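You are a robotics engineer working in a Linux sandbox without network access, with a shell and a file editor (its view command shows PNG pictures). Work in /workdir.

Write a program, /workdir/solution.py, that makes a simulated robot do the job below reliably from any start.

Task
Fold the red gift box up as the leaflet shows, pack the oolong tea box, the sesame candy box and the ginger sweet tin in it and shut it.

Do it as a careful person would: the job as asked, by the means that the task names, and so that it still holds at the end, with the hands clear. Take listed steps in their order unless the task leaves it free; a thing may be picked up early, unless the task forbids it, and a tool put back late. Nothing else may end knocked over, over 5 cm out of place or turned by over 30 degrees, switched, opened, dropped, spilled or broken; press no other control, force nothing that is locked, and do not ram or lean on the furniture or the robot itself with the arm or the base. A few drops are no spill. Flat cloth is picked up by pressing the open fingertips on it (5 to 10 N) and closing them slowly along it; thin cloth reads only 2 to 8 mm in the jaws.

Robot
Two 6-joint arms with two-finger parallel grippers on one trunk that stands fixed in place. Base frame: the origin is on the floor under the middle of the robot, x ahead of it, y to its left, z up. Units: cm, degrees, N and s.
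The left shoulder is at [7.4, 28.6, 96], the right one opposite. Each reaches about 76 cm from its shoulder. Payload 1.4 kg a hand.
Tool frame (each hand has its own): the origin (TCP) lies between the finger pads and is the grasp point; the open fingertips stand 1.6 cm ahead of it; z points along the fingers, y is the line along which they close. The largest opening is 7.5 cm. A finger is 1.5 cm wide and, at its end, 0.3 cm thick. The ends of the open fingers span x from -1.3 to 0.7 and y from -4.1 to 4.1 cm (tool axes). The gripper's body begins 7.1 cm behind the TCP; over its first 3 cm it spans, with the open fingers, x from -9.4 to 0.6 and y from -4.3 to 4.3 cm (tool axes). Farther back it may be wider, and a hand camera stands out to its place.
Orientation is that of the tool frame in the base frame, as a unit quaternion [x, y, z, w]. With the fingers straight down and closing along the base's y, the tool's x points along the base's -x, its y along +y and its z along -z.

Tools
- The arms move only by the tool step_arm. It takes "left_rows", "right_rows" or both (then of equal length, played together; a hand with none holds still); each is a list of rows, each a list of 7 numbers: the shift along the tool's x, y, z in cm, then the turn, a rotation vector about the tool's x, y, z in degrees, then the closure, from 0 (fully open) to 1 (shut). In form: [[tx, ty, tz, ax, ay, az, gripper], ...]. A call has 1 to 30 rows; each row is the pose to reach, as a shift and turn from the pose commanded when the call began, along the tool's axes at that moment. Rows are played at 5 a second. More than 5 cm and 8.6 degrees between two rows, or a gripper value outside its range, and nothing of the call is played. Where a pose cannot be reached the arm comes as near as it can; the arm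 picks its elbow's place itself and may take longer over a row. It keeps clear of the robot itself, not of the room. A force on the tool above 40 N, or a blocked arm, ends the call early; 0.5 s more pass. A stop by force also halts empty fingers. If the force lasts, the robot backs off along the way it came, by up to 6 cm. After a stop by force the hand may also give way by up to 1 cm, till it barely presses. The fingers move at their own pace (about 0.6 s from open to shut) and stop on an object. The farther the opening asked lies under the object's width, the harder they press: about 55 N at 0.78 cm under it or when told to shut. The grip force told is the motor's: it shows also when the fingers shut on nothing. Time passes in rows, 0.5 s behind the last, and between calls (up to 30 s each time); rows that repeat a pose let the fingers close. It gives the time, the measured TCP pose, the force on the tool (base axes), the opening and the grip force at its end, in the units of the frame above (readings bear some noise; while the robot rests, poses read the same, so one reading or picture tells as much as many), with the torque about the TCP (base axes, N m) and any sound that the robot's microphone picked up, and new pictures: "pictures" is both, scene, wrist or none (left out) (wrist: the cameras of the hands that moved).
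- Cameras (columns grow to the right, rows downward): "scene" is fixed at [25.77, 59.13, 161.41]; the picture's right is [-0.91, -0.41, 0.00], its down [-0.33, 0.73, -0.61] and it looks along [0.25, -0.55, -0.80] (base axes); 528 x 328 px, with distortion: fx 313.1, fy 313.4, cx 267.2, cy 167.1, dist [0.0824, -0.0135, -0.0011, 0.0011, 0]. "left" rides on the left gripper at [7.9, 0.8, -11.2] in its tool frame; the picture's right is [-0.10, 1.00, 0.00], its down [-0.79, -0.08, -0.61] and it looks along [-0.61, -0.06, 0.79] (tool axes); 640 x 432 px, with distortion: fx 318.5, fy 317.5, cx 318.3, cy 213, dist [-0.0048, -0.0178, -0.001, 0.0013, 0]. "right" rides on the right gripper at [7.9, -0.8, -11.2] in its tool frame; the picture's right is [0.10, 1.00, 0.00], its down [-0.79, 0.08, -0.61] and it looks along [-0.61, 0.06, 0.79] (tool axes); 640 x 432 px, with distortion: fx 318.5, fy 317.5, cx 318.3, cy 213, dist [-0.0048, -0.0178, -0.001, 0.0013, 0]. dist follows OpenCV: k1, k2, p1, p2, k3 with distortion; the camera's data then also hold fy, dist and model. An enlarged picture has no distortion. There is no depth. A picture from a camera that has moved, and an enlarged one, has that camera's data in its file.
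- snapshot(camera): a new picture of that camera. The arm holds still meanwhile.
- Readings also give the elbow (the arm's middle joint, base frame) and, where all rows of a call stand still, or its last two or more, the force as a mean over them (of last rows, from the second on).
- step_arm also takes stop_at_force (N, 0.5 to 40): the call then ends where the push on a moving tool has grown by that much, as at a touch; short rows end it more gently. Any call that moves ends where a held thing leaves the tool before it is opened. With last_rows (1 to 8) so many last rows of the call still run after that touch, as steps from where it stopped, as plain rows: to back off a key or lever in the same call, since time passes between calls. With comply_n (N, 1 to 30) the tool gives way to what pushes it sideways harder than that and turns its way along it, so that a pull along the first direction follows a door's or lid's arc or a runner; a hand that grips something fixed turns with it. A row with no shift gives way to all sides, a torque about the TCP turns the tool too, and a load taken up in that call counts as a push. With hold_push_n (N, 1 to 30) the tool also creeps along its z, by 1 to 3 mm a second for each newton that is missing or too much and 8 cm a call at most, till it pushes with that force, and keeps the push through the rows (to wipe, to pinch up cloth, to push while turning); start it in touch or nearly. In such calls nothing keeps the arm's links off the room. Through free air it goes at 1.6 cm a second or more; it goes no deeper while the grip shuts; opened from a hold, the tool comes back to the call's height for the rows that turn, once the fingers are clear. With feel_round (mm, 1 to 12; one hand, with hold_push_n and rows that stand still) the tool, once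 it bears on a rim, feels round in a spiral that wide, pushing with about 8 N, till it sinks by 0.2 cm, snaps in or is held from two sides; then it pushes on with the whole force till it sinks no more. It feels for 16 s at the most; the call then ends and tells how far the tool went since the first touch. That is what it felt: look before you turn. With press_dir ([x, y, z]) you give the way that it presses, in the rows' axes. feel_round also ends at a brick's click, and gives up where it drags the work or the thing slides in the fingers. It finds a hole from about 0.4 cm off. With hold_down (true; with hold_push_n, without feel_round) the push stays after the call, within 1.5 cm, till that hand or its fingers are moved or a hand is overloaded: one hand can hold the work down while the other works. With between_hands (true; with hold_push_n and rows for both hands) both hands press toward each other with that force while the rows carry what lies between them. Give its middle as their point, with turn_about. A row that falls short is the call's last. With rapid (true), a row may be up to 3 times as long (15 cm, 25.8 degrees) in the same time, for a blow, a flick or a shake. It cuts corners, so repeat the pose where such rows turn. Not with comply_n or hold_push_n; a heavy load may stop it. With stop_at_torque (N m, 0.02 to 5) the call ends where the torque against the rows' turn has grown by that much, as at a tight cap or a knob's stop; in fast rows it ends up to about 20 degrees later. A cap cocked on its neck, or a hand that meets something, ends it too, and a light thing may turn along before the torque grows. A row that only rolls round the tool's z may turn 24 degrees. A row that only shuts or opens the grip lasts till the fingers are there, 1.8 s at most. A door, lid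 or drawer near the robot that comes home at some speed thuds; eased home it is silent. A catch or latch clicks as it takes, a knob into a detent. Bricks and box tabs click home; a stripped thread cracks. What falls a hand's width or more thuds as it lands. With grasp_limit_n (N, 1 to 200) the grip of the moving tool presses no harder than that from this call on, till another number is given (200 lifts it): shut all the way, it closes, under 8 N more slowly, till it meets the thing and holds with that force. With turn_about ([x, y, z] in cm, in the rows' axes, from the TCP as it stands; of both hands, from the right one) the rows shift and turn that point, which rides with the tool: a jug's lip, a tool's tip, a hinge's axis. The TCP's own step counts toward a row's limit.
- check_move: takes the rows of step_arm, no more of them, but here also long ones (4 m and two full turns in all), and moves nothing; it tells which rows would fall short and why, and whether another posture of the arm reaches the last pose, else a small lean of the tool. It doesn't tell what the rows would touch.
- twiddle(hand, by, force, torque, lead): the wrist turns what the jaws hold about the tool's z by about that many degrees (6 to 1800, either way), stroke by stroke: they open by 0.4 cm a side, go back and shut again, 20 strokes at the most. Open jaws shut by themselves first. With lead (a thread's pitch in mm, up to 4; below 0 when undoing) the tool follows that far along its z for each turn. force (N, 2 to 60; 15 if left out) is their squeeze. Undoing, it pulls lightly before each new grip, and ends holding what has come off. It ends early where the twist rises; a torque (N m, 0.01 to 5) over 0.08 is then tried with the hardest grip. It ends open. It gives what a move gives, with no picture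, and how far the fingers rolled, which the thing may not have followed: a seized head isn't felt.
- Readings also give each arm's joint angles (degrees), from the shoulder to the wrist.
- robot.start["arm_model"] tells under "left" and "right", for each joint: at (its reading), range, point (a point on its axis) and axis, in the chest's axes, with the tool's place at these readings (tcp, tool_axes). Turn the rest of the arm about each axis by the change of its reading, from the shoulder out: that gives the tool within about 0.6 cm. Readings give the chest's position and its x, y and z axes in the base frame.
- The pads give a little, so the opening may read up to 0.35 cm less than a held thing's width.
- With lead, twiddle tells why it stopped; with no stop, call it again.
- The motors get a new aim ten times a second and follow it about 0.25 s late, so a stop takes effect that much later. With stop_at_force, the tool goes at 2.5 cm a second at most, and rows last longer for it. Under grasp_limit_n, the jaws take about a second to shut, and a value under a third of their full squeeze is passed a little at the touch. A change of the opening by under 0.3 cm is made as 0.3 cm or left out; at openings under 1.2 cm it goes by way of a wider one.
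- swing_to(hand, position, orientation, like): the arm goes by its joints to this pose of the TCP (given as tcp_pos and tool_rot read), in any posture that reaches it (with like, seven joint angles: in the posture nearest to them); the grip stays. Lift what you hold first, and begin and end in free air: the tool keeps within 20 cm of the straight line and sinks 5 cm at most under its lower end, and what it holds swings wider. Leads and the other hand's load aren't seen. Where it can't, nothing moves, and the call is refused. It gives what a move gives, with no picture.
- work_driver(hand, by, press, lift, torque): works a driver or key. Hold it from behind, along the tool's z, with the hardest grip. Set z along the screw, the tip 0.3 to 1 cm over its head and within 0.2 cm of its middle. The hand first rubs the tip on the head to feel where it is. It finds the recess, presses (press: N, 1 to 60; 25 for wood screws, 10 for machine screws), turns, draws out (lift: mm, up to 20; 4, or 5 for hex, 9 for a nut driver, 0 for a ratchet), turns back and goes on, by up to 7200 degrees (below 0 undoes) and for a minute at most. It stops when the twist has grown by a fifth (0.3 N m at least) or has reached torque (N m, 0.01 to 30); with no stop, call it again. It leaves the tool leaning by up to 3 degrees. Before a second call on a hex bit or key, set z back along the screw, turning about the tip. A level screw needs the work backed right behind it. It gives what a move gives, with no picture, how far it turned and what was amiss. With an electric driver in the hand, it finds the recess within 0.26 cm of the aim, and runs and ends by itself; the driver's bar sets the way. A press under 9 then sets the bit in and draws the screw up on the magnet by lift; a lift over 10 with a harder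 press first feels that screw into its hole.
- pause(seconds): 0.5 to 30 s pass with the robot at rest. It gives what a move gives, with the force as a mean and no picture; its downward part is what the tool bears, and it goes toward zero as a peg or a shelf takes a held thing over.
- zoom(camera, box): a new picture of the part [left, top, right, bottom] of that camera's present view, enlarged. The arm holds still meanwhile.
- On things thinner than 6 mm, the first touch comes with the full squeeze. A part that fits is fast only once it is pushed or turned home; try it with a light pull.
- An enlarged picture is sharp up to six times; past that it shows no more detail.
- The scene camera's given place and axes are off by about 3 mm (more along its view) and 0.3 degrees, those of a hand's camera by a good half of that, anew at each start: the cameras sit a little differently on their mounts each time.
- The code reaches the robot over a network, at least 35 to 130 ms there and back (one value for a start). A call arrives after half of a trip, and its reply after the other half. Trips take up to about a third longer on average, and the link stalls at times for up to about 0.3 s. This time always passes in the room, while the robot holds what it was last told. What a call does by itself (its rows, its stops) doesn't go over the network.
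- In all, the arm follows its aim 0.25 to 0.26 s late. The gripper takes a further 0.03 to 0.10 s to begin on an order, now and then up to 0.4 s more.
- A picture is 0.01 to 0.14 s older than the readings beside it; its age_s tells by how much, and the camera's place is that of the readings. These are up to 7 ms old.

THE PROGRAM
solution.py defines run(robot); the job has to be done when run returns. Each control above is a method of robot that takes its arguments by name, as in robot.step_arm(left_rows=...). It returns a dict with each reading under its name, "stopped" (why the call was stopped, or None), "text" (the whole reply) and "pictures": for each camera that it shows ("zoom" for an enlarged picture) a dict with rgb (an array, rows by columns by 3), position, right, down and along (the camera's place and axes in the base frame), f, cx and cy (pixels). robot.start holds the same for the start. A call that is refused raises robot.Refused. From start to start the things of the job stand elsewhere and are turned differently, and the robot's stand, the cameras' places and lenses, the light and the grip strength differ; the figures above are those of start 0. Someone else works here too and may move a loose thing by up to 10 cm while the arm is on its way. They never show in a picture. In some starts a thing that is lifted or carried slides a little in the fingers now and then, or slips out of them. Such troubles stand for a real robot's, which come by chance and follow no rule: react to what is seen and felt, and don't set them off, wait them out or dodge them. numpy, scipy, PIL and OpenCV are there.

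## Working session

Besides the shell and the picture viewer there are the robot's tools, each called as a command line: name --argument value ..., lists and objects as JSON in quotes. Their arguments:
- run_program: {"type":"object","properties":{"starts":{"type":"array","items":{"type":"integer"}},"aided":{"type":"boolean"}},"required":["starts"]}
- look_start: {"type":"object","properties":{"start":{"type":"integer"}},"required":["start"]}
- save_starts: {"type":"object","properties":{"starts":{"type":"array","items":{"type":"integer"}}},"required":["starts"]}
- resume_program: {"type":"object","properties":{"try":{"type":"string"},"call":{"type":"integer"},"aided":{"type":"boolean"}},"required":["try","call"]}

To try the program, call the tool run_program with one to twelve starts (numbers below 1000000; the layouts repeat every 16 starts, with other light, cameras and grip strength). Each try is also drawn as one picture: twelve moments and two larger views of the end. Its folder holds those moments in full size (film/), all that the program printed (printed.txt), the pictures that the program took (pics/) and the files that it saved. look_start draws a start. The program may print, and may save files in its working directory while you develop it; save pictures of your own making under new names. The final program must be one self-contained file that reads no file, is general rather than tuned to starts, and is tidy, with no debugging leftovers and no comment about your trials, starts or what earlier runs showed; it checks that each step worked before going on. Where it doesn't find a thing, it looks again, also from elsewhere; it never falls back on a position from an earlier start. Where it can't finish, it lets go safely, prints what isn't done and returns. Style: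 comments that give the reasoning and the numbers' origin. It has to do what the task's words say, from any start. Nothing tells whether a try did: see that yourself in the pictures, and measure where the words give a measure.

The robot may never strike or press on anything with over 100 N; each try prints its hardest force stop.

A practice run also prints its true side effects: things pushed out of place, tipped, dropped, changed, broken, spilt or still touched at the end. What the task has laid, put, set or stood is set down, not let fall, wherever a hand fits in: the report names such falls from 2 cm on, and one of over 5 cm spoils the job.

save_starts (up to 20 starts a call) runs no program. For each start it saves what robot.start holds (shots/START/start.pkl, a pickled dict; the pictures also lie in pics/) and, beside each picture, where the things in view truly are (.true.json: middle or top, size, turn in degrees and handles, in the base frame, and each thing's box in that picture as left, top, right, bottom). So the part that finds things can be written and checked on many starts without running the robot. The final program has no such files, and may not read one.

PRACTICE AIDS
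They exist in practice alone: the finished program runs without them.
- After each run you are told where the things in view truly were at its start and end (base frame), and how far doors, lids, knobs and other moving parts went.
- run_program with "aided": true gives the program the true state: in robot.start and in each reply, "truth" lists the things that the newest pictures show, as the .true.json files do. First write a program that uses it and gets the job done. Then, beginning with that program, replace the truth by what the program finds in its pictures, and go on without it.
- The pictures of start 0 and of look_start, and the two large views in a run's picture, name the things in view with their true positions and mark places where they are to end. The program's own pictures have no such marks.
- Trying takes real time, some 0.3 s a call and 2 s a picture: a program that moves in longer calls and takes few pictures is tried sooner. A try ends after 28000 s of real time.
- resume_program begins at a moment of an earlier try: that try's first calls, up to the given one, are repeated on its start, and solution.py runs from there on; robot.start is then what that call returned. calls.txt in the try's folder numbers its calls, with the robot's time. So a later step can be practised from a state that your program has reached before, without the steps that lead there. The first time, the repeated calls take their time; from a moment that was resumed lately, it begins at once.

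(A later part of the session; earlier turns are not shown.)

```bash
cd /workdir; cat core.py
```

```text
import numpy as np,pickle,cv2
from scipy.spatial.transform import Rotation as Rot
np.set_printoptions(precision=2,suppress=True,linewidth=200)
STATES=open('states.pkl','wb');LOG=open('log.txt','w')
def log(*a): print(*a,file=LOG,flush=True)
def rot(axis,deg):
    x,y,z=np.asarray(axis,float)/np.linalg.norm(axis);t=np.radians(deg);K=np.array([[0,-z,y],[z,0,-x],[-y,x,0]])
    return np.eye(3)+np.sin(t)*K+(1-np.cos(t))*K@K
def rv(R): return np.degrees(Rot.from_matrix(R).as_rotvec())
def vr(v): return rot(v,np.linalg.norm(v)) if np.any(v) else np.eye(3)
def sin(a):return np.sin(np.radians(a))
def cos(a):return np.cos(np.radians(a))
def V(*a):return np.array(a,float)
RX,RY,RZ=(lambda a:rot((1,0,0),a)),(lambda a:rot((0,1,0),a)),(lambda a:rot((0,0,1),a))
DOWN=np.diag([-1.,1,-1])
def ori(az,tilt,xaz):return rot((sin(az),-cos(az),0),tilt)@RZ(xaz-180)@DOWN
def fing(R,d,g=0):return V(0,-np.sign(R[:,1]@d)*(3.75*(1-g)+.05),1.6)
TIP=V(0,0,1.6);KP=V(80,80,80,10,10,10);SIDES={'left':1,'right':-1};OTHER={'left':'right','right':'left'}
class Arm:
    J=[0,1,3,4,5,6]
    def __init__(s,start,h):
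        m=start.get('arm_model',ARM0)[h]; c=np.array(start['chest position']);s.side=SIDES[h]
        s.at=np.array(m['at'])[s.J]; s.rng=np.array(m['range'])[s.J]
        s.pt=np.array(m['point'])[s.J]+c; s.ax=np.array(m['axis'])[s.J]
        s.tcp=np.array(m['tcp'])+c; s.R0=Rot.from_matrix(np.array(m['tool_axes']).T).as_matrix()
    def fk(s,q,full=False):
        R=np.eye(3);t=np.zeros(3);P=[];A=[]
        for i in range(6):
            P.append(R@s.pt[i]+t);A.append(R@s.ax[i])
            Ri=rot(s.ax[i],q[i]-s.at[i]); t=t+R@(s.pt[i]-Ri@s.pt[i]); R=R@Ri
        p=R@s.tcp+t
        return (p,R@s.R0,np.array(P),np.array(A)) if full else (p,R@s.R0)
    def ik(s,p,R,q0,it=40):
        q=np.array(q0,float)
        for _ in range(it):
            pp,RR,P,A=s.fk(q,True)
            e=np.r_[p-pp,20*Rot.from_matrix(R@RR.T).as_rotvec()]
            if np.abs(e).max()<1e-2:break
            Jm=np.r_[np.cross(A,pp-P).T,20*A.T]
            d=np.degrees(Jm.T@np.linalg.solve(Jm@Jm.T+1.0*np.eye(6),e))
            q=np.clip(q+d*min(1,25/np.abs(d).max()),s.rng[:,0],s.rng[:,1])
        return q,np.linalg.norm(e)
    def solve(s,p,R):
        w=p+R@[-4.4,0,-16.6];az=np.degrees(np.arctan2(w[1]-s.pt[0][1],w[0]-s.pt[0][0]))*s.ax[0][2];best=None
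        for j7 in(0,80,-80):
            q,e=s.ik(p,R,[az,30,80,50,90,j7],25)
            if best is None or e<best[1]:best=(q,e)
            if e<.03:break
        return best
    def spheres(s,q,g):
        p,R,P,A=s.fk(q,True);w=3.75*(1-g);H=[]
        for k in(1,-1):
            H+=[(.1,k*(w+.2),1.2,.45),(-.2,k*(w+.4),0,.8),(0,k*(w+.7),-1.8,1),(-2,k*(w+.5),-1.8,1),(0,k*(w+1.1),-4,1.2),(-2.5,k*(w+1),-4,1.2),(-5.3,k*(w+1),-4.2,1.2),(-8.2,k*(w+1),-4.9,1.1),(-8.2,k*(w+1),-7,1.1),(0,k*(w+1),-6,1.1)]
        H+=[(x,y,-6.8,1.5) for x in(-8,-4.2,-.3) for y in(-2.8,0,2.8)]+[(-4.4,0,z,3) for z in(-10,-13,-16,-18.5)]
        H=np.array(H+[(8,.8*s.side,-12.3,1.8),(5,.5*s.side,-12.5,.7),(3,.3*s.side,-12.5,.7),(1,0,-12.5,.7)]);C=[np.c_[H[:,:3]@R.T+p,H[:,3]]]
        j6=p+R@[-4.4,0,-16.6];o=A[4]*np.sign((P[4]-j6)@A[4])
        C.append([[*(j6+o*k),3.1] for k in(5.5,7.8)])
        C.append([[*(P[3]+A[3]*k),3.2] for k in(-1.5,1.5)])
        up=np.cross(A[3],P[3]-P[2]);up*=np.sign(up[2])/np.linalg.norm(up)
        C.append([[*(P[2]+(P[3]-P[2])*t+up*4*(1-t)),3.3] for t in np.linspace(0,.85,7)])
        C.append([[*(P[1]+(P[2]-P[1])*t),3.5] for t in np.linspace(.3,1,6)])
        return np.vstack(C)
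def gap(S,T):return (np.linalg.norm(S[:,None,:3]-T[None,:,:3],axis=2)-S[:,None,3]-T[None,:,3]).min()
def bodygap(S):
    S=S[:-6]
    return min((np.sqrt(np.maximum(S[:,0]-a,0)**2+np.maximum(z0-S[:,2],S[:,2]-z1)**2+np.maximum(np.abs(S[:,1])-w,0)**2)-S[:,3]).min() for a,z0,z1,w in((20.14,88.73,86.76,45.49),(24.64,85.34,82.81,48.4)))
def panel_gap(F,S,skip=()):
    best=(9,'')
    for k,(R,t) in F.items():
        if k in skip or (abs(R[2,2])>.995 and t[2]<74.5):continue
        P=POLY[k];L=(S[:,:3]-t)@R;E=np.roll(P,-1,0)-P;D=L[:,None,:2]-P
        u=np.clip((D*E).sum(2)/(E*E).sum(1),0,1);d=np.linalg.norm(D-u[...,None]*E,axis=2).min(1)
        inside=(E[:,0]*D[...,1]-E[:,1]*D[...,0]>=0).all(1);d=np.hypot(np.where(inside,0,d),L[:,2])-.15-S[:,3]
        if d.min()<best[0]:best=(d.min(),'%s/%d'%(k,d.argmin()))
    return best
class Goal:
    """where the TCP truly is to be, the closure, and the force with which the fingertip is to press"""
    def __init__(s,p,R,g=None,F=None,raw=False):s.p,s.R,s.g,s.F,s.raw=np.array(p,float),R,g,F,raw;s.on=TIP
class Bot:
    def __init__(s,robot):
        s.rb=robot; s.r=robot.start; s.cmd={};s.g={};s.last={};s.truth={};s.dq={h:np.zeros(6) for h in SIDES};s.trim={h:np.zeros(6) for h in SIDES};s.box=Box([0,0,0]);s.dry=type(robot).__name__=='Fake';s.tray=None
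        for h in SIDES:s.cmd[h]=s.read(h); s.g[h]=float(np.clip(1-s.r[h+'_width']/7.5,0,1))
        s.note(s.r); s.arm={h:Arm(s.r,h) for h in SIDES}; s.scene=s.r['pictures'].get('scene');s.db=[]
        if s.dry:robot.bot=s
    def q(s,h): return np.array(s.r[h+'_joint angles'])[Arm.J]
    def note(s,r):
        for t in r.get('truth',[]) or []:s.truth[t['name'].replace('red gift box ','')]=dict(t,t=s.r['t'])
    def sync(s):
        if s.dry and getattr(s,'synced',0):return s.box
        s.synced=1
        if 'sesame candy box' in s.truth and s.truth['sesame candy box']['centre'][2]>75.25:t=s.truth['sesame candy box'];s.tray=V(*t['centre'][:2],t['yaw'])
        b=s.truth['red gift box'];s.box=Box([*b['centre'][:2],b['yaw']],{k:s.truth[k]['now'] for k in HINGES if k in s.truth});return s.box
    def read(s,h): return np.array(s.r[h+'_tcp_pos']),Rot.from_quat(s.r[h+'_tool_rot']).as_matrix()
    def pose(s,h):
        if s.dry and h in s.last:return s.last[h].p,s.last[h].R
        p,R=s.read(h);e=s.jac(h)@s.dq[h];return p+e[:3],vr(e[3:])@R
    def jac(s,h):
        p,R,P,A=s.arm[h].fk(s.q(h),True);return np.r_[np.cross(A,p-P).T*np.pi/180,A.T]
    def tip(s,h,off=TIP):
        p,R=s.pose(h);return s.box.R.T@(p+R@off-s.box.c)
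    def force(s,h): return s.box.R.T@s.r[h+'_force']
    def at(s,tip,R,g=None,off=TIP,F=None):
        B=s.box.R;return Goal(s.box.c+B@(np.array(tip,float)-R@off),B@R,g,None if F is None else B@np.array(F,float))
    def aim(s,h,w):
        if w.raw:return w.p,w.R
        a=s.arm[h];q,e=a.ik(w.p,w.R,s.q(h),12)
        if e>.1:q=a.solve(w.p,w.R)[0]
        p1,R1,P,A=a.fk(q,True);q=q-s.dq[h]+s.trim[h]
        if w.F is not None:q=q+np.degrees(np.cross(A,p1+R1@w.on-P)@w.F/100/KP)
        p2,R2=a.fk(q)
        return w.p+p2-p1,R2@R1.T@w.R
    def rows(s,h,goals,v,w):
        p,R=s.cmd[h];g=s.g[h];out=[]
        for goal in goals:
            s.last[h]=goal;p1,R1=s.aim(h,goal);g=g if goal.g is None else goal.g
            d=rv(R.T@R1);n=max(1,int(np.ceil(max(np.linalg.norm(p1-p)/v,np.linalg.norm(d)/w))))
            out+=[(p+(p1-p)*i/n,R@vr(d*i/n),g) for i in range(1,n+1)];p,R=p1,R1
        return out
    def go(s,left=None,right=None,v=3.,w=8.,tag='',**kw):
        P={h:s.rows(h,x,v,w) for h,x in(('left',left),('right',right)) if x is not None}
        for h in P:
            q=s.q(h);told=0;a=s.arm[h]
            for i,(p,R,g) in enumerate(P[h]):
                q,e=a.ik(p,R,q)
                if e>.1:
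                    told or e<.6 or log('  UNREACH',tag,h,i,p,'e',round(e,2),q.round(0));told=1;P[h][i]=(*a.fk(np.clip(q,a.rng[:,0]+1,a.rng[:,1]-1)),g)
            p0,R0=s.cmd[h];out=[]
            for p,R,g in P[h]:
                d=rv(R0.T@R);n=int(max(np.linalg.norm(p-p0)/4.9,np.linalg.norm(d)/8.5))+1
                out+=[(p0+(p-p0)*i/n,R0@vr(d*i/n),g) for i in range(1,n+1)];p0,R0=p,R
            P[h]=out
        n=max(len(x) for x in P.values())
        for h in P:P[h]+=[P[h][-1]]*(n-len(P[h]))
        pic=kw.pop('pictures',None)
        for k in range(0,n,30):
            a=dict(kw)
            for h in P:
                p0,R0=s.cmd[h]
                a[h+'_rows']=[[*map(float,R0.T@(p-p0)),*map(float,rv(R0.T@R)),float(g)] for p,R,g in P[h][k:k+30]]
            if pic and k+30>=n:a['pictures']=pic
            s.r=s.rb.step_arm(**a);s.note(s.r)
            for h in P:
                p,R,g=P[h][k:k+30][-1];s.cmd[h]=(p,R);s.g[h]=g
            if s.r['stopped']:
                log('  STOP',tag,s.r['stopped'])
                for h in P:s.cmd[h]=s.read(h)
                if 'limit' in s.r['stopped']:s.snap('scene');s.ang();raise SystemExit
                break
        for h in P if tag else ():log(tag,'t',s.r['t'],h[0],'tip',s.tip(h),'F',s.force(h).round(0),'w',s.r[h+'_width'])
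        extra=[l[:200] for l in s.r['text'].split('\n') if l and not l.startswith(('stops so far','left_','right_','chest','t:','left joints','right joints','stopped'))]
        if extra: log('   ',s.r['t'],extra)
        if 'out of reach' in s.r['text']:
            for h in P:s.cmd[h]=s.read(h)
        pickle.dump((s.r['t'],s.cmd,s.g,s.truth,s.dq,s.trim),STATES);STATES.flush()
        return s.r
    def do(s,h,*goals,**kw):return s.go(**{h:list(goals)},**kw)
    def track(s,h,*goals,gain=.7,along=None,**kw):
        for w in goals:
            s.do(h,w,**kw);p,R=s.pose(h);e=np.r_[w.p-p,rv(w.R@R.T)];J=s.jac(h)
            if along is not None:
                n=w.F/np.linalg.norm(w.F) if along is True else s.box.R@along;e[:3]-=n*(n@(w.p+w.R@TIP-p-R@TIP))
            W=np.diag([1,1,1,.35,.35,.35]);J=W@J;lim=V(2.5,2.5,2.5,9,9,5)
            s.trim[h]=np.clip(s.trim[h]+gain*J.T@np.linalg.solve(J@J.T+.002*np.eye(6),W@e),-lim,lim)
    def relax(s,h):s.trim[h]=np.zeros(6)
    def path(s,h,goal):
        s.relax(h)
        a=s.arm[h];q0=a.ik(*s.cmd[h],s.q(h))[0];q1,e=a.solve(*s.aim(h,goal))
        if e>.1: log('  FLY UNREACH',h,e,q1.round(0));q1=np.clip(q1,a.rng[:,0]+1,a.rng[:,1]-1)
        n=int(np.abs(q1-q0).max()/5)+1
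        return [Goal(*a.fk(q0+(q1-q0)*i/n),goal.g,raw=True) for i in range(1,n+1)]
    def room(s,h,q,g,other):
        S=s.arm[h].spheres(q,g);low=S[:,2]-S[:,3]-74.3
        if s.tray is not None:
            d=np.maximum(np.abs((S[:,:2]-s.tray[:2])@RZ(s.tray[2])[:2,:2])-[8,12],0);low=np.minimum(low,np.hypot(np.linalg.norm(d,axis=1),np.maximum(S[:,2]-77,0))-S[:,3])
        return min(panel_gap(s.panels,S)[0],gap(S,other)-.5,bodygap(S)+1.5,low.min())
    def travel(s,h,goal,want=2.5):
        s.relax(h);s.sync();a=s.arm[h];o=OTHER[h];g=s.g[h] if goal.g is None else goal.g;s.panels=s.box.frames()
        other=np.vstack([s.arm[o].spheres(q,s.g[o]) for q in(s.q(o),s.arm[o].ik(*s.cmd[o],s.q(o))[0])])
        q0=a.ik(*s.cmd[h],s.q(h))[0];q1,e=a.solve(*s.aim(h,goal));lo,hi=a.rng[:,0]+1,a.rng[:,1]-1
        if e>.1:log('  FLY UNREACH',h,e,q1.round(0));q1=np.clip(q1,lo,hi)
        ends=[(a.fk(q)[0],s.room(h,q+s.dq[h],g,other)) for q in(q0,q1)]
        def dense(Q):return [u+(v-u)*t for u,v in zip(Q,Q[1:]) for n in[int(np.abs(v-u).max()/4)+1] for t in np.arange(1,n+1)/n]
        def score(Q,floor):
            worst=0;Q=dense(Q)
            for q in Q[::5]+Q:
                need=min([want]+[c-.3+.2*np.linalg.norm(a.fk(q)[0]-p) for p,c in ends]);worst=min(worst,s.room(h,q+s.dq[h],g,other)-need)
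                if worst<floor:break
            return worst
        def raised(q,dz,back):p,R=a.fk(q);return np.clip(a.ik(p+[0,0,dz]-back*R[:,2],R,q,8)[0],lo,hi)
        routes=[[]]+[[raised(q0,dz,k),raised(q1,dz,k)] for dz,k in((5,0),(0,5),(12,0),(8,6),(22,0),(32,0))];rng=np.random.default_rng(0);best=(-99,None)
        for i in range(250):
            via=routes[i] if i<len(routes) else [np.clip(q+rng.normal(size=6)*rng.choice([4,10,20]),lo,hi) for q in(best[1] if i%2 and best[1] else routes[1+i//2%6])]
            v=score([q0,*via,q1],best[0])
            if v>best[0]:best=(v,via)
            if v>=0:break
        if i>6 or best[0]<0:log('  travel',h,i,round(best[0],1),[round(c,1) for p,c in ends])
        r=s.go(**{h:[Goal(*a.fk(q),goal.g,raw=True) for q in dense([q0,*best[1],q1])]});s.last[h]=goal;return r
    def fly(s,**goals):
        for h,w in goals.items():s.travel(h,w)
    def fly2(s,**goals):return s.go(**{h:s.path(h,w) for h,w in goals.items()})
    def park(s,*hands,z=96):s.fly(**{h:Goal([32,38 if h=='left' else -30,z],DOWN) for h in hands})
    def wait(s,t):
        while t>0:s.r=s.rb.pause(seconds=min(t,30));t-=30
    def snap(s,cam):
        r=s.rb.snapshot(camera=cam);s.note(r);return r['pictures'][cam]
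    def look(s,h,pic=None,show=None,tag=''):
        pic=pic or s.snap(h);box=s.sync()
        if s.dry:return
        J=s.jac(h);v=View(pic,s.read(h)[0],J@s.dq[h],(.5,1.5));refine(box,[v],reaches=(36,24,16,10,6,4,3,3))
        if tag or v.hits<50:log('  reg',tag,h[0],v.hits,'/',len(v.info[0]),(v.err-v.err0).round(1),'sd',v.sd[:3])
        s.db.append(dict(pic=pic,h=h,r={k:x for k,x in s.r.items() if k not in('pictures','truth')},truth=dict(s.truth),tag=tag))
        if v.hits>30:s.dq[h]=s.dq[h]+J.T@np.linalg.solve(J@J.T+np.diag([.003]*3+[.03]*3),v.err-v.err0)
        if show:cv2.imwrite(show+'.png',overlay(box,v)[...,::-1])
    def zoom(s,P,half):
        c=s.scene=s.scene or s.snap('scene');P=s.box.c+s.box.R@np.array(P,float);u,v=project(c,P);k=c['f']*half/((P-c['position'])@c['along'])
        r=s.rb.zoom(camera='scene',box=[max(0,int(u-k*1.6)),max(0,int(v-k)),min(528,int(u+k*1.6)),min(328,int(v+k))]);s.note(r)
        return r['pictures']['zoom']
    def A(s,*k):return [round(s.box.ang[x] if s.dry else s.truth[x]['now']) for x in k]
    def guess(s,d):
        if s.dry:s.box.ang.update(d)
    def ang(s,tag=''):
        b=s.truth['red gift box'];t=s.r['t']
        log('   BOX',tag,t,b['centre'],b['yaw'],b.get('tilt'),' '.join('%s%s=%.0f'%('' if x['t']>=t-.6 else '~',k.replace('left ','L').replace('right ','R').replace(' wall','').replace(' ',''),x['now']) for k,x in s.truth.items() if 'now' in x and abs(x['now'])>1.5))
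    def save(s,name):
        pickle.dump((s.r['t'],s.cmd,s.g,s.truth,s.dq),open(name+'.pkl','wb'));log('SAVED',name,'t',s.r['t'])
    def dump(s):pickle.dump(s.db,open('db.pkl','wb'))
def load(robot,path):
    b=Bot(robot)
    if '/' not in path:
        f=open('/workdir/runs/'+path+'/states.pkl','rb')
        while f.peek(1):
            x=pickle.load(f)
            if x[0]<b.r['t']+.05:t,b.cmd,b.g,tr,b.dq,b.trim=x
        b.truth={**tr,**b.truth};b.sync();log('resume',t,b.r['t']);return b
    t,b.cmd,b.g,tr,b.dq=pickle.load(open('/workdir/runs/'+path+'.pkl','rb'));b.truth={**tr,**b.truth};b.sync();log('resume',t,b.r['t']);return b
BASE={'left':V(6,30),'right':V(6,-30)}
def natural(h,xy):
    d=xy-BASE[h];az=np.degrees(np.arctan2(d[1],d[0]));return ori(az,np.clip((np.linalg.norm(d)-36)*1.4,0,35),az+180)
def drag(b,goal,edge=20,N=6,mu=.45,G=None):
    if G is None:G=np.array([(x,y) for x in np.arange(-22,22.1,2) for y in np.arange(-11,30,2) if (abs(y)<4.5 and not 8<abs(x)<11) or (abs(x)<8.5) or (abs(x)<14.5 and (8<abs(y)<12 or 18<y<22))])
    if b.dry:b.sync().pose[:]=goal;return
    for it in range(8):
        b.snap('scene');p0=b.sync().pose.copy();d=np.array(goal)-p0;log('drag',p0)
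        if np.abs(d[:2]).max()<1 and abs(d[2])<3:return
        for f in(1,.7,.5,.35,.2):
            path=[p0+d*f*t for t in np.linspace(0,1,max(2,int(max(abs(d[2])*f/5,np.hypot(*d[:2])*f/2))+1))]
            W=np.array([G@RZ(p[2])[:2,:2].T+p[:2] for p in path])
            r={h:np.linalg.norm(W-BASE[h],axis=2).max(0) for h in BASE};ok=W[...,0].min(0)>max(28,edge+2)
            sep=(W[:,:,None,1]-W[:,None,:,1]).min(0)
            cost=np.maximum(r['left']-42,0)[:,None]+np.maximum(r['right']-42,0)[None]+np.maximum(26-sep,0)+.02*np.abs(G).sum(1)[:,None]+.02*np.abs(G).sum(1)[None]
            cost[~((ok&(r['left']<55))[:,None]&(ok&(r['right']<57))[None]&(sep>17))]=1e9
            i,j=np.unravel_index(cost.argmin(),cost.shape)
            if cost[i,j]<1e8:break
        else:log('no stroke');return
        T={'left':W[:,i],'right':W[:,j]}
        def wp(h,xy,z,F=None):
            R=natural(h,xy);return Goal(V(*xy,74.3+z)-R@TIP,R,1,F)
        b.fly2(**{h:wp(h,T[h][0],4) for h in T})
        b.go(**{h:[wp(h,T[h][0],.2),wp(h,T[h][0],.2,V(0,0,-N))] for h in T},v=1.5)
        def F(h,k):
            v=T[h][k]-T[h][k-1];return V(*(v/max(np.linalg.norm(v),.3)*mu*N),-N)
        b.go(**{h:[wp(h,T[h][k],.2,F(h,k)) for k in range(1,len(path))] for h in T},v=4)
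        b.go(**{h:[wp(h,T[h][-1],.2,V(0,0,-N/2)),wp(h,T[h][-1],1),wp(h,T[h][-1],8)] for h in T},v=3)
```

```bash
cd /workdir; for f in f1.py f2.py f3.py f4.py e19.py; do echo "#### $f"; cat $f; done
```

```text
#### f1.py
def front_lift(b,X=-5):
    A=lambda:b.A('front wall')[0];h='right';RH=ori(280,40,180)
    b.fly(right=b.at([X,-14,6],ori(90,6,180),0),left=b.at([X,6,6],RH,1));b.look('left');b.look('right')
    b.do('left',b.at([X,3.5,2],RH,1),b.at([-5,3.5,.3],RH,1),v=2);b.do('left',b.at([-5,3.5,.3],RH,1,F=[0,-3,-22]),v=1,tag='hold')
    L=lambda y,z,F=None,g=0:b.at([X,y,z],RL,g,fing(RL,[0,1,0],g),F)
    tip=lambda:b.tip(h,fing(RL,[0,1,0],b.g[h]))
    for t,N,D in((8,12,6),(15,12,6),(28,10,4),(28,9,4)):
        RL=ori(90,t,180)
        b.do(h,L(-15,2),L(-14.2,.1),L(-14.2,.1,[0,0,-3]),v=1);b.look(h);z0=tip()[2]
        b.do(h,L(-13.2,z0,[0,5,-3]),L(-13.2,z0,[0,N+2,-D]),v=.6);b.look(h);y0=tip()[1];log('t',t,A(),z0,tip())
        def arc(a):
            t=min(5,a/3);n=N*min(1,(70-a)/40)
            return L(y0+6.8-6.8*cos(a),z0+6.8*sin(a),[0,n*cos(a)+t*sin(a),-n*sin(a)+t*cos(a)])
        out=[]
        for a in [0,3,6,9,12,15,18,21,24,27,30,35,42,49,56]:
            b.do(h,arc(a),v=.3,pictures='wrist' if a%6==0 else None);a%6 or out.append(A())
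            if tip()[2]>3.8 or tip()[1]>y0+3:break
        log(out)
        if tip()[2]>3.7 and tip()[1]<y0+3.5:break
        b.do(h,L(-15,tip()[2]),L(-16,3),v=1,pictures='wrist');b.ang()
    RL=ori(90,30,180);b.do(h,L(-11.5,3.5,[0,4,1]),L(-9.5,3.8,[0,5,1]),v=1,pictures='wrist');log(A(),tip())
    b.do(h,L(-13,2,g=0),L(-19,2,g=0),L(-17,2,g=1),L(-17,1,g=1),v=1);b.look(h);log(A(),tip())
def front_press(b,X=-3):
    h='right';a0=b.A('front wall')[0]
    W=lambda a,F=0,r=5.3:b.at(on_panel(b,'front wall',[np.interp(a,[0,120],[X,X]),-6.4-r,-.45],{'front wall':a}),ori(72,np.interp(a,[30,70],[48,35]),190),1,F=[0,F*sin(a)*(1 if F<8 else .8),F*cos(a)])
    RH=ori(277,48,180);b.do('left',b.at([-5,3.5,.4],ori(280,40,180),1),b.at([X,5.5,2],RH,1),v=1.5);b.look('left');b.do('left',b.at([X,5.5,.3],RH,1),b.at([X,5.5,.3],RH,1,F=[0,-3,-18]),v=1.5)
    b.do(h,W(8,0,9));b.look(h);b.do(h,W(max(8,a0-15),0,5.8));b.track(h,*[W(x,6) for x in np.arange(a0,138,12)],v=1.5);b.snap(h);b.ang()
    press_wall(b,h,'front',W);b.do(h,W(60,0,12));b.do('left',b.at([X,5.5,.5],RH,1),b.at([X,12,6],RH,1),v=2);b.guess({'front wall':90});b.snap('scene');b.ang('end')
#### f2.py
def lid_edge(a,s=0,bend=1.):
    """point on the tuck flap s cm from its edge, with the give of the two outer creases"""
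    k=bend*min(1,a/16);R,t=frames({'back wall':a,'lid':13*k,'tuck flap':4*k})['tuck flap'];return R@[0,32-s,-.15]+t,a+17*k
def back_lift(b,X=-5):
    h='left';RH=RY(-18)@ori(90,27,180);HP=[X,.2,.3];RL=ori(270,10,180);off=fing(RL,[0,-1,0]);L=lambda y,z,F=None:b.at([X,y,z],RL,0,off,F)
    b.fly(left=L(30,10),right=b.at([X,-3,11],RH,1));b.look('left',tag='l');b.look('right',tag='r')
    b.do('right',b.at([X,0,7],RH,1),b.at([X,.4,2],RH,1),b.at(HP,RH,1),v=2);b.do('right',b.at(HP,RH,1,F=[0,2,-20]),v=1,tag='hold')
    b.do(h,L(33.2,2),L(33,.1),L(33,.1,[0,0,-3]),v=1.5);b.look(h,tag='land');z0=b.tip(h,off)[2]
    b.do(h,L(32,z0,[0,-4,-3]),L(32,z0,[0,-7,-3]),v=.6);b.look(h,tag='push');log(b.tip(h,off),b.force(h))
    y0=b.tip(h,off)[1];rep=lambda t:log(t,b.A('back wall','lid','tuck flap'),b.tip(h,off),b.force(h).round(0))
    def E(a,N):
        e=lid_edge(a)[0];d=V(0,6.4,0)-e;d/=np.linalg.norm(d);e+=d*min(a/100,.2);R=RY(-min(a,25)*.6)@ori(270,np.interp(a,[0,20],[10,18]),180)
        return b.at(e+[X,0,z0],R,0,off,N*d+min(1.5,a/4)*V(0,-sin(a),cos(a)))
    for A in((0,1,2,3,5),(8,12,16),(20,24)):
        b.do(h,*[E(a,6) for a in A],v=.4 if A[0]<5 else 1,pictures='both');rep(A[-1])
    b.wait(2);b.do(h,E(16,2),E(8,1),L(35,3),v=1.5,pictures='both');rep('set');b.look(h,tag='set')
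def press_wall(b,h,which,W,goal=148):
    """W(a,F): goal on the wall's outer face"""
    A=lambda:b.A(which+' wall','left %s ear'%which,'right %s ear'%which);F=17;b.relax(h)
    for i in range(7):
        b.do(h,W(goal-4,F),v=1);b.wait(1);b.snap(h);a=A();log('  press',F,a,b.tip(h),b.force(h).round(0))
        if a[0]>=goal-2 or b.dry and F>15:break
        F+=2
    b.wait(10);b.snap(h)
    if A()[0]>=goal:b.do(h,W(goal-4,F-4),v=1)
    b.wait(20);b.snap(h);log('  held',A())
    b.do(h,W(goal-6,6),*[W(x,0) for x in np.arange(goal-10,70,-10)],v=1.5,pictures='both');log('  free',A())
def back_turn(b,X=-4):
    h='left';O=V(0,0,0);rep=lambda t:log(t,b.A('back wall','lid','tuck flap'),b.tip(h,O),b.force(h).round(0),b.trim[h].round(0),b.r[h+'_width'])
    def P(t,r,g=1,N=0,T=0):
        R=RX(max(t+4,34)-90)@RY(-np.interp(t,[5,80],[35,30]))@DOWN;d=V(0,cos(t),sin(t))
        return b.at(V(X,6.4,.15)+r*d,R,g,O,N*d+T*V(0,-sin(t),cos(t)))
    def U(y,z,g):R=P(0,0).R;R=b.box.R.T@R;return b.at([X+.6,y,z],R,g,fing(R,[0,-1,0],g))
    e=on_panel(b,'tuck flap',[0,32,0]);b.do(h,U(e[1]+2.5,2,.3),v=2);b.look(h,tag='under');b.track(h,U(e[1]+1.5,.8,.3),U(e[1]-2.2,.8,.3),v=1.5)
    b.do(h,P(11,24.3,.3),v=1);b.do(h,P(12,24.3,.6),P(12,24.3),P(12,24.3),grasp_limit_n=40,pictures='wrist');rep('pinched')
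    r=np.hypot(*(b.tip(h,O)[1:]-[6.4,.15]))
    for A in((16,22,28),(34,40,46),(56,68,80),(92,100,105)):
        b.track(h,*[P(t,r,1,np.interp(t,[16,22,46,70],[3,7,7,3]),1.5) for t in A],v=2,along=V(0,cos(A[1]),sin(A[1])));b.snap('scene');rep(A[-1])
    b.wait(20);b.relax(h);b.do(h,*[P(t,r,1,1) for t in(95,80,68,60)],v=2);b.do(h,P(60,r,.3),P(58,31,.3),v=2,pictures='scene');rep('free')
def back_press(b,X=-5):
    h='left';a0=b.A('back wall')[0]
    def W(a,F=0,T=0,r=5.5):return b.at(on_panel(b,'back wall',[X,6.4+r,-.45],{'back wall':a}),RY(-10)@ori(280,np.interp(a,[60,90,125],[58,45,30]),190),1,F=[0,-F*sin(a)*(1 if F<8 else .8)-T*cos(a),F*cos(a)-T*sin(a)])
    RH=RY(-18)@ori(90,27,180);b.do('right',b.at([X,.2,.6],RH,1),b.at([X,-.8,5],RH,1),b.at([X,-3,10],RH,1),v=2);RH=ori(88,52,180)
    w=W(a0-14);w.p=w.p+b.box.R@V(-2,6,3);b.fly(left=w,right=b.at([X,-10,3],RH,1));b.look(h,tag='press');b.look('right',tag='stop')
    b.track('right',b.at([X,-8,1.5],RH,1),b.at([X,-7.3,.6],RH,1),v=1.5);b.do('right',b.at([X,-7.2,0],RH,1,F=[0,1,-14]),v=1,tag='backstop');b.do(h,W(a0-14),v=2)
    for A in(np.arange(a0,80,8),(88,100,112),(124,134)):
        b.track(h,*[W(x,np.interp(x,[a0,a0+35],[2,6]),np.interp(x,[a0,a0+35,130],[2,7,3])) for x in A],v=1.5);b.snap('scene');b.ang();log(b.tip(h),b.tip('right'))
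    press_wall(b,h,'back',W,154);w=W(70);w.p=w.p+b.box.R@V(0,6,5);b.do(h,w);b.do('right',b.at([X,-7.5,.6],RH,1),b.at([X,-12,6],RH,1));b.guess({'back wall':92,'lid':11,'left back ear':-26,'right back ear':-26});b.snap('scene');b.ang('end')
#### f3.py
def on_panel(b,name,flat,ang={}):
    R,t=frames({**b.box.ang,**ang})[name];return R@np.array(flat,float)+t
def hold(b,h,tip,R,N=18):
    b.fly(**{h:b.at(V(*tip[:2],10)-R[:,2]*3,R,1)});b.look(h)
    b.do(h,b.at(V(*tip[:2],2),R,1),b.at(V(*tip[:2],.3),R,1),v=2);b.do(h,b.at(V(*tip[:2],.3),R,1,F=[0,0,-N]),v=1)
def unhold(b,h):
    p,R=b.pose(h);b.do(h,Goal(p+[0,0,.3],R),v=1);b.do(h,Goal(p+[0,0,12],R))
def ear_goal(b,h,which,e,F=0,up=0,r=None):
    s=-SIDES[h];f=-1 if which=='front' else 1;name='%s %s ear'%(h,which);I=lambda x,y:np.interp(e,x,y)
    if f<0:R=ori(90+s*I([20,100],[55,80]),34,270+70*s);r=r or I([20,70],[5,4.5]);z=4.2
    else:R=ori(90+s*I([30,80,143],[73,48,20]),I([-20,15,143],[54,62,60]),270-s*I([0,45],[5,30]));r=r or I([0,35,90,125],[4.6,4.9,3.6,4.4]);z=I([70,120],[3,4.0])
    n=frames({**b.box.ang,name:e})[name][0][:,2]
    return b.at(on_panel(b,name,[s*(10+r),f*(6.4+z),-.6],{name:e})+up*(-R[:,2]),R,1,F=F*n)
def ear(b,h,which):
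    name='%s %s ear'%(h,which);b.skip=[name];G=lambda *a,**k:ear_goal(b,h,which,*a,**k)
    rep=lambda e:log('  ear',e,b.A(name,which+' wall'),b.tip(h),b.trim[h].round(0))
    for attempt in range(3):
        e0=b.A(name)[0]
        if which=='front':b.fly(**{h:G(e0-15,up=6)});b.look(h,tag=name);b.do(h,G(e0-19,up=3),G(e0-20),v=2)
        else:b.fly(**{h:G(e0-18,r=8.5)});b.look(h,tag=name);b.do(h,G(e0-24,r=7),G(e0-28),v=2)
        E=np.arange(148,e0-8,-11)[::-1]
        for A in np.array_split(E,4):
            b.track(h,*[G(x,2) for x in A],v=1.5);b.snap(h);rep(A[-1])
        e=148
        for i in range(3):
            got=b.A(name)[0]
            if got>=149 or got<100 or b.dry:break
            e+=min(15,151-got);b.track(h,G(e,2),v=1);b.snap(h);rep(e)
        if got>100 or b.dry:break
        b.relax(h);b.do(h,G(e,up=8),pictures='both');b.sync()
    else:raise SystemExit
    b.wait(25);b.relax(h);b.do(h,*[G(x) for x in np.arange(e-12,60,-12)],G(60),v=1.5);b.do(h,G(60,up=7),pictures='both');b.guess({name:88});log(name,b.A(name,which+' wall'));b.sync();b.skip=[]
class Grip:
    def __init__(s,b,h):
        s.b,s.h=b,h;s.X,s.lean=(6.5,34) if h=='left' else (5.5,25);s.a=a=b.A('front wall')[0];b.skip=['front wall'];s.box=b.sync().copy()
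        b.fly(**{h:s.at(a,12,.4)});b.look(h,tag='grip');s.box=b.box.copy();b.do(h,s.at(a,9,.4),s.at(a,4.8,.4),v=2);b.do(h,s.at(a),s.at(a),grasp_limit_n=45,tag='grip')
    def at(s,a,r=4.8,g=1,F=None,up=0):
        k=-SIDES[s.h];R=s.box.R@RX(90-a)@RY(k*s.lean)@ori(0,0,90-90*k)
        return Goal(s.box.c+s.box.R@V(k*s.X,-6.4-r*cos(a),.15+up+r*sin(a)),R,g,None if F is None else s.box.R@V(*F))
    def carry(s,*poses):
        b=s.b;b.skip=NAMES
        for goal in poses:
            p0=s.box.pose.copy();n=int(max(abs(goal[2]-p0[2])/5,np.hypot(*(goal[:2]-p0[:2]))/2))+1;G=[]
            for t in np.arange(1,n+1)/n:s.box.pose=p0+(goal-p0)*t;G.append(s.at(s.a,up=.15))
            b.do(s.h,*G,v=1.5,w=4)
        b.box.pose=s.box.pose.copy()
    def press(s,a=81):s.b.do(s.h,s.at(a,F=[0,0,-13]),v=1,pictures='scene');s.b.guess({'front wall':a});s.b.ang('held')
    def stand(s,N=14):
        s.b.track(s.h,s.at(86,F=[0,0,-5]),s.at(90,F=[0,0,-5]),v=1);s.b.do(s.h,s.at(90,F=[0,0,-N]),v=1,pictures='scene');s.b.guess({'front wall':90});s.b.ang('stand');s.a=90
    def release(s):
        b,o=s.b,s.h;b.skip=['front wall'];b.track(o,s.at(86,F=[0,0,-5]),s.at(91,F=[0,0,-5]),v=1);b.relax(o);b.do(o,s.at(89));b.do(o,*[s.at(89,g=.4)]*2)
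        b.do(o,s.at(85,12,.4),v=2,pictures='scene');b.guess({'front wall':88});b.ang('released')
def stage_right(b):
    g=Grip(b,'left');g.carry(V(46,22,-15),V(46,22,-88),V(44,22,-88));g.press();ear(b,'right','back');ear(b,'right','front');g.press(85);b.save('rears')
    side(b,'right',g);b.save('rside');g.carry(V(*LEFT_POSE));g.release();b.park('left')
def stage_left(b):
    g=Grip(b,'right');g.stand();ear(b,'left','back');ear(b,'left','front');b.save('lears');side(b,'left',g);return g
LEFT_POSE=(47,13,-78)
#### f4.py
def upright(b,h):
    s=-SIDES[h];name='back wall';b.skip=NAMES;a0=b.A(name)[0]
    R=ori(90+s*50,45,270+s*30);G=lambda a,up=0,F=0:b.at(on_panel(b,h+' lid wing',[s*13,20.5,-.8],{name:a})+V(s*up,0,up*.5),R,1,F=[0,-F,0])
    b.fly(**{h:G(a0-8,5)});b.look(h,tag=name);b.do(h,G(a0-8),v=2)
    for A in((a0,(a0+90)/2,90),(94,),(98,)):
        b.track(h,*[G(a,F=1.5) for a in A],v=1);b.snap('scene');log('  up',A[-1],b.A(name,'lid',h+' lid wing'))
    b.wait(5);b.relax(h);b.do(h,G(90),G(78),G(78,5),v=1.5,pictures='both');b.guess({name:88});b.ang('upright');b.sync()
def side_names(h):return [h+x for x in(' outer wall',' wall top',' inner wall')]
def side_pt(b,h,a,p,r,z=-.15):
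    n=side_names(h);t=min(p/2,13)+max(0,p-103);return on_panel(b,n[2],[-SIDES[h]*(17.8+r),0,z],dict(zip(n,(a,t,p-t))))
def side_hold(b,h):
    s=-SIDES[h];hold(b,OTHER[h],[-2.5*s,.2],ori(90-30*s,37+2*s,270),20)
def side_lift(b,h):
    s=-SIDES[h];n=side_names(h);b.skip=NAMES;RL=ori(90+90*s,10,270);off=fing(RL,[-s,0,0]);Y=-2;L=lambda x,z,F=(0,0):b.at([s*x,Y,z],RL,0,off,[-s*F[0],0,F[1]])
    rep=lambda t:log(t,b.A(*n),b.tip(h,off),b.force(h).round(0),b.trim[h].round(1))
    b.fly(**{h:L(26,7)});b.look(h,tag='side');b.do(h,L(25.8,2),L(25.6,.1),L(25.6,.1,(0,-3)),v=1.5);b.look(h);z0=b.tip(h,off)[2]
    b.do(h,L(24.55,z0,(4,-3)),L(24.55,z0,(9,-3)),v=.6);b.look(h);rep('pushed')
    def E(c,N):
        d=V(-s*cos(c),0,-sin(c));R=RX(min(c/2,24))@ori(90+90*s,np.interp(c,[0,60],[10,15]),270)
        return b.at(V(s*17.45,Y,z0)-7.0*d,R,0,off,N*d+min(3,c/5)*V(-s*sin(c),0,cos(c)))
    b.do(h,*[E(a,9) for a in(0,2,4,7,10,15)],v=.4)
    for A in((20,25,30),(35,40,45),(50,55,58)):
        b.track(h,*[E(a,8) for a in A],v=.6,along=True);b.snap(h);rep(A[-1])
    b.wait(3);b.relax(h);b.do(h,E(50,3),E(40,0),L(27,4),L(29,5),v=1.5,pictures='wrist');rep('set');b.look(h)
    if sum(b.A(*n))<10 and not b.dry:b.dump();raise SystemExit
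def side_roll(b,h,grip):
    s=-SIDES[h];n=side_names(h);a0,t0,i0=b.A(*n);b.skip=NAMES
    def G(a,t,i,r=4.2,g=0,dn=0):
        c=a+t+i;R=RX(np.interp(c,[40,140,240],[15,33,38]))@ori(90+90*s,np.interp(c,[35,75,105,140,175,230],[58,50,35,20,0,-5]),270)
        P=on_panel(b,n[2],[s*(17.8+r),np.interp(c,[150,240],[-2,-.5]),-.25-dn],dict(zip(n,(a,t,i))));P[2]=max(P[2],.7)
        return b.at(P,R,g,fing(R,[s,0,0],g))
    rep=lambda t:log(t,b.A(*n),b.A('front wall','back wall',h+' front ear',h+' back ear'),b.tip(h,fing(b.box.R.T@b.pose(h)[1],[s,0,0],b.g[h])),b.trim[h].round(0))
    b.travel(h,G(a0,t0,i0,10.5,1,1.5));b.look(h,tag='roll');b.track(h,G(a0,t0,i0,8,1,1.8),G(a0,t0,i0,4.2,1,1.4),v=1.5);b.snap(h);rep('in')
    b.track(h,G(0,3,42,4.1,1,.3),*[G(*x,4.1,1) for x in((2,5,48),(9,6,52),(22,8,54),(37,9,54),(50,9,55))],v=1.5);b.snap(h);rep('rise')
    b.do(h,*[G(50,9,55,4.1,g) for g in(.8,.6,.4,.2,0)],v=1);b.track(h,G(62,10,56),G(74,10,57),G(86,10,58),v=1.5);b.snap(h);rep('up')
    if b.A(n[0])[0]<60 and not b.dry:b.dump();raise SystemExit
    h=='right' and grip.stand();b.track(h,*[G(90,11,i) for i in(70,82,94,106,118,128,136)],v=.7,w=4);b.snap(h);rep('down')
def side_click(b,h):
    s=-SIDES[h];n=side_names(h);b.skip=NAMES
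    rep=lambda t:log(t,b.A(*n),b.A('front wall','back wall'),b.tip(h),b.force(h).round(0),b.r[h+'_width'])
    def P(x,y,z,lean,w,F=0):
        g=b.at([s*x,y,z],RX(lean)@ori(0,0,270),1-w/7.5,F=[0,0,-F]);g.on=V(.6,0,-6);return g
    for w,xo,y,z,lean in((5.5,12.5,.5,3.7,42),(3.6,10.6,1.8,3.7,47),(2.2,10.6,2.6,3.5,50)):
        b.track(h,*[P(xo-w/2,y,z,lean,w)]*2,v=.7,grasp_limit_n=40)
    b.relax(h)
    for i in range(4):
        b.do(h,*[P(9.9,2.6,3.3,50,0)]*8,grasp_limit_n=9);b.snap(h);rep('shut')
        if b.r[h+'_width']<1.1 or b.dry:break
    for F,w in((15,0),(22,0),(27,0),(27,1.25),(31,1.25),(35,1.25)):
        b.do(h,*[P(9.9,2.6,2,50,w,F)]*8,v=1);heard=b.r['text'].count('click');b.snap(h);rep('F %d'%F)
        if heard or b.dry and F>30:break
    b.do(h,P(10,2.6,2.5,50,0),v=.7);b.do(h,*[P(10,2.6,3,50,3.5)]*3,grasp_limit_n=40);b.do(h,P(10,-4,12,40,3.5),pictures='both');b.ang('side');b.guess(dict.fromkeys(n,90))
    if not heard and not b.dry:raise SystemExit
def side(b,h,grip):
    side_lift(b,h);b.guess({h+' inner wall':30});b.save(h+'lift');h=='right' and upright(b,h);side_roll(b,h,grip);side_click(b,h);b.park(h)
#### e19.py
def run(robot):
    b=load(robot,'061_start15/back')
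    stage_right(b);b.save('moved');g=stage_left(b);b.save('lside');g.release();b.park('right');b.snap('scene');b.ang('end');b.save('boxed');b.dump()
```

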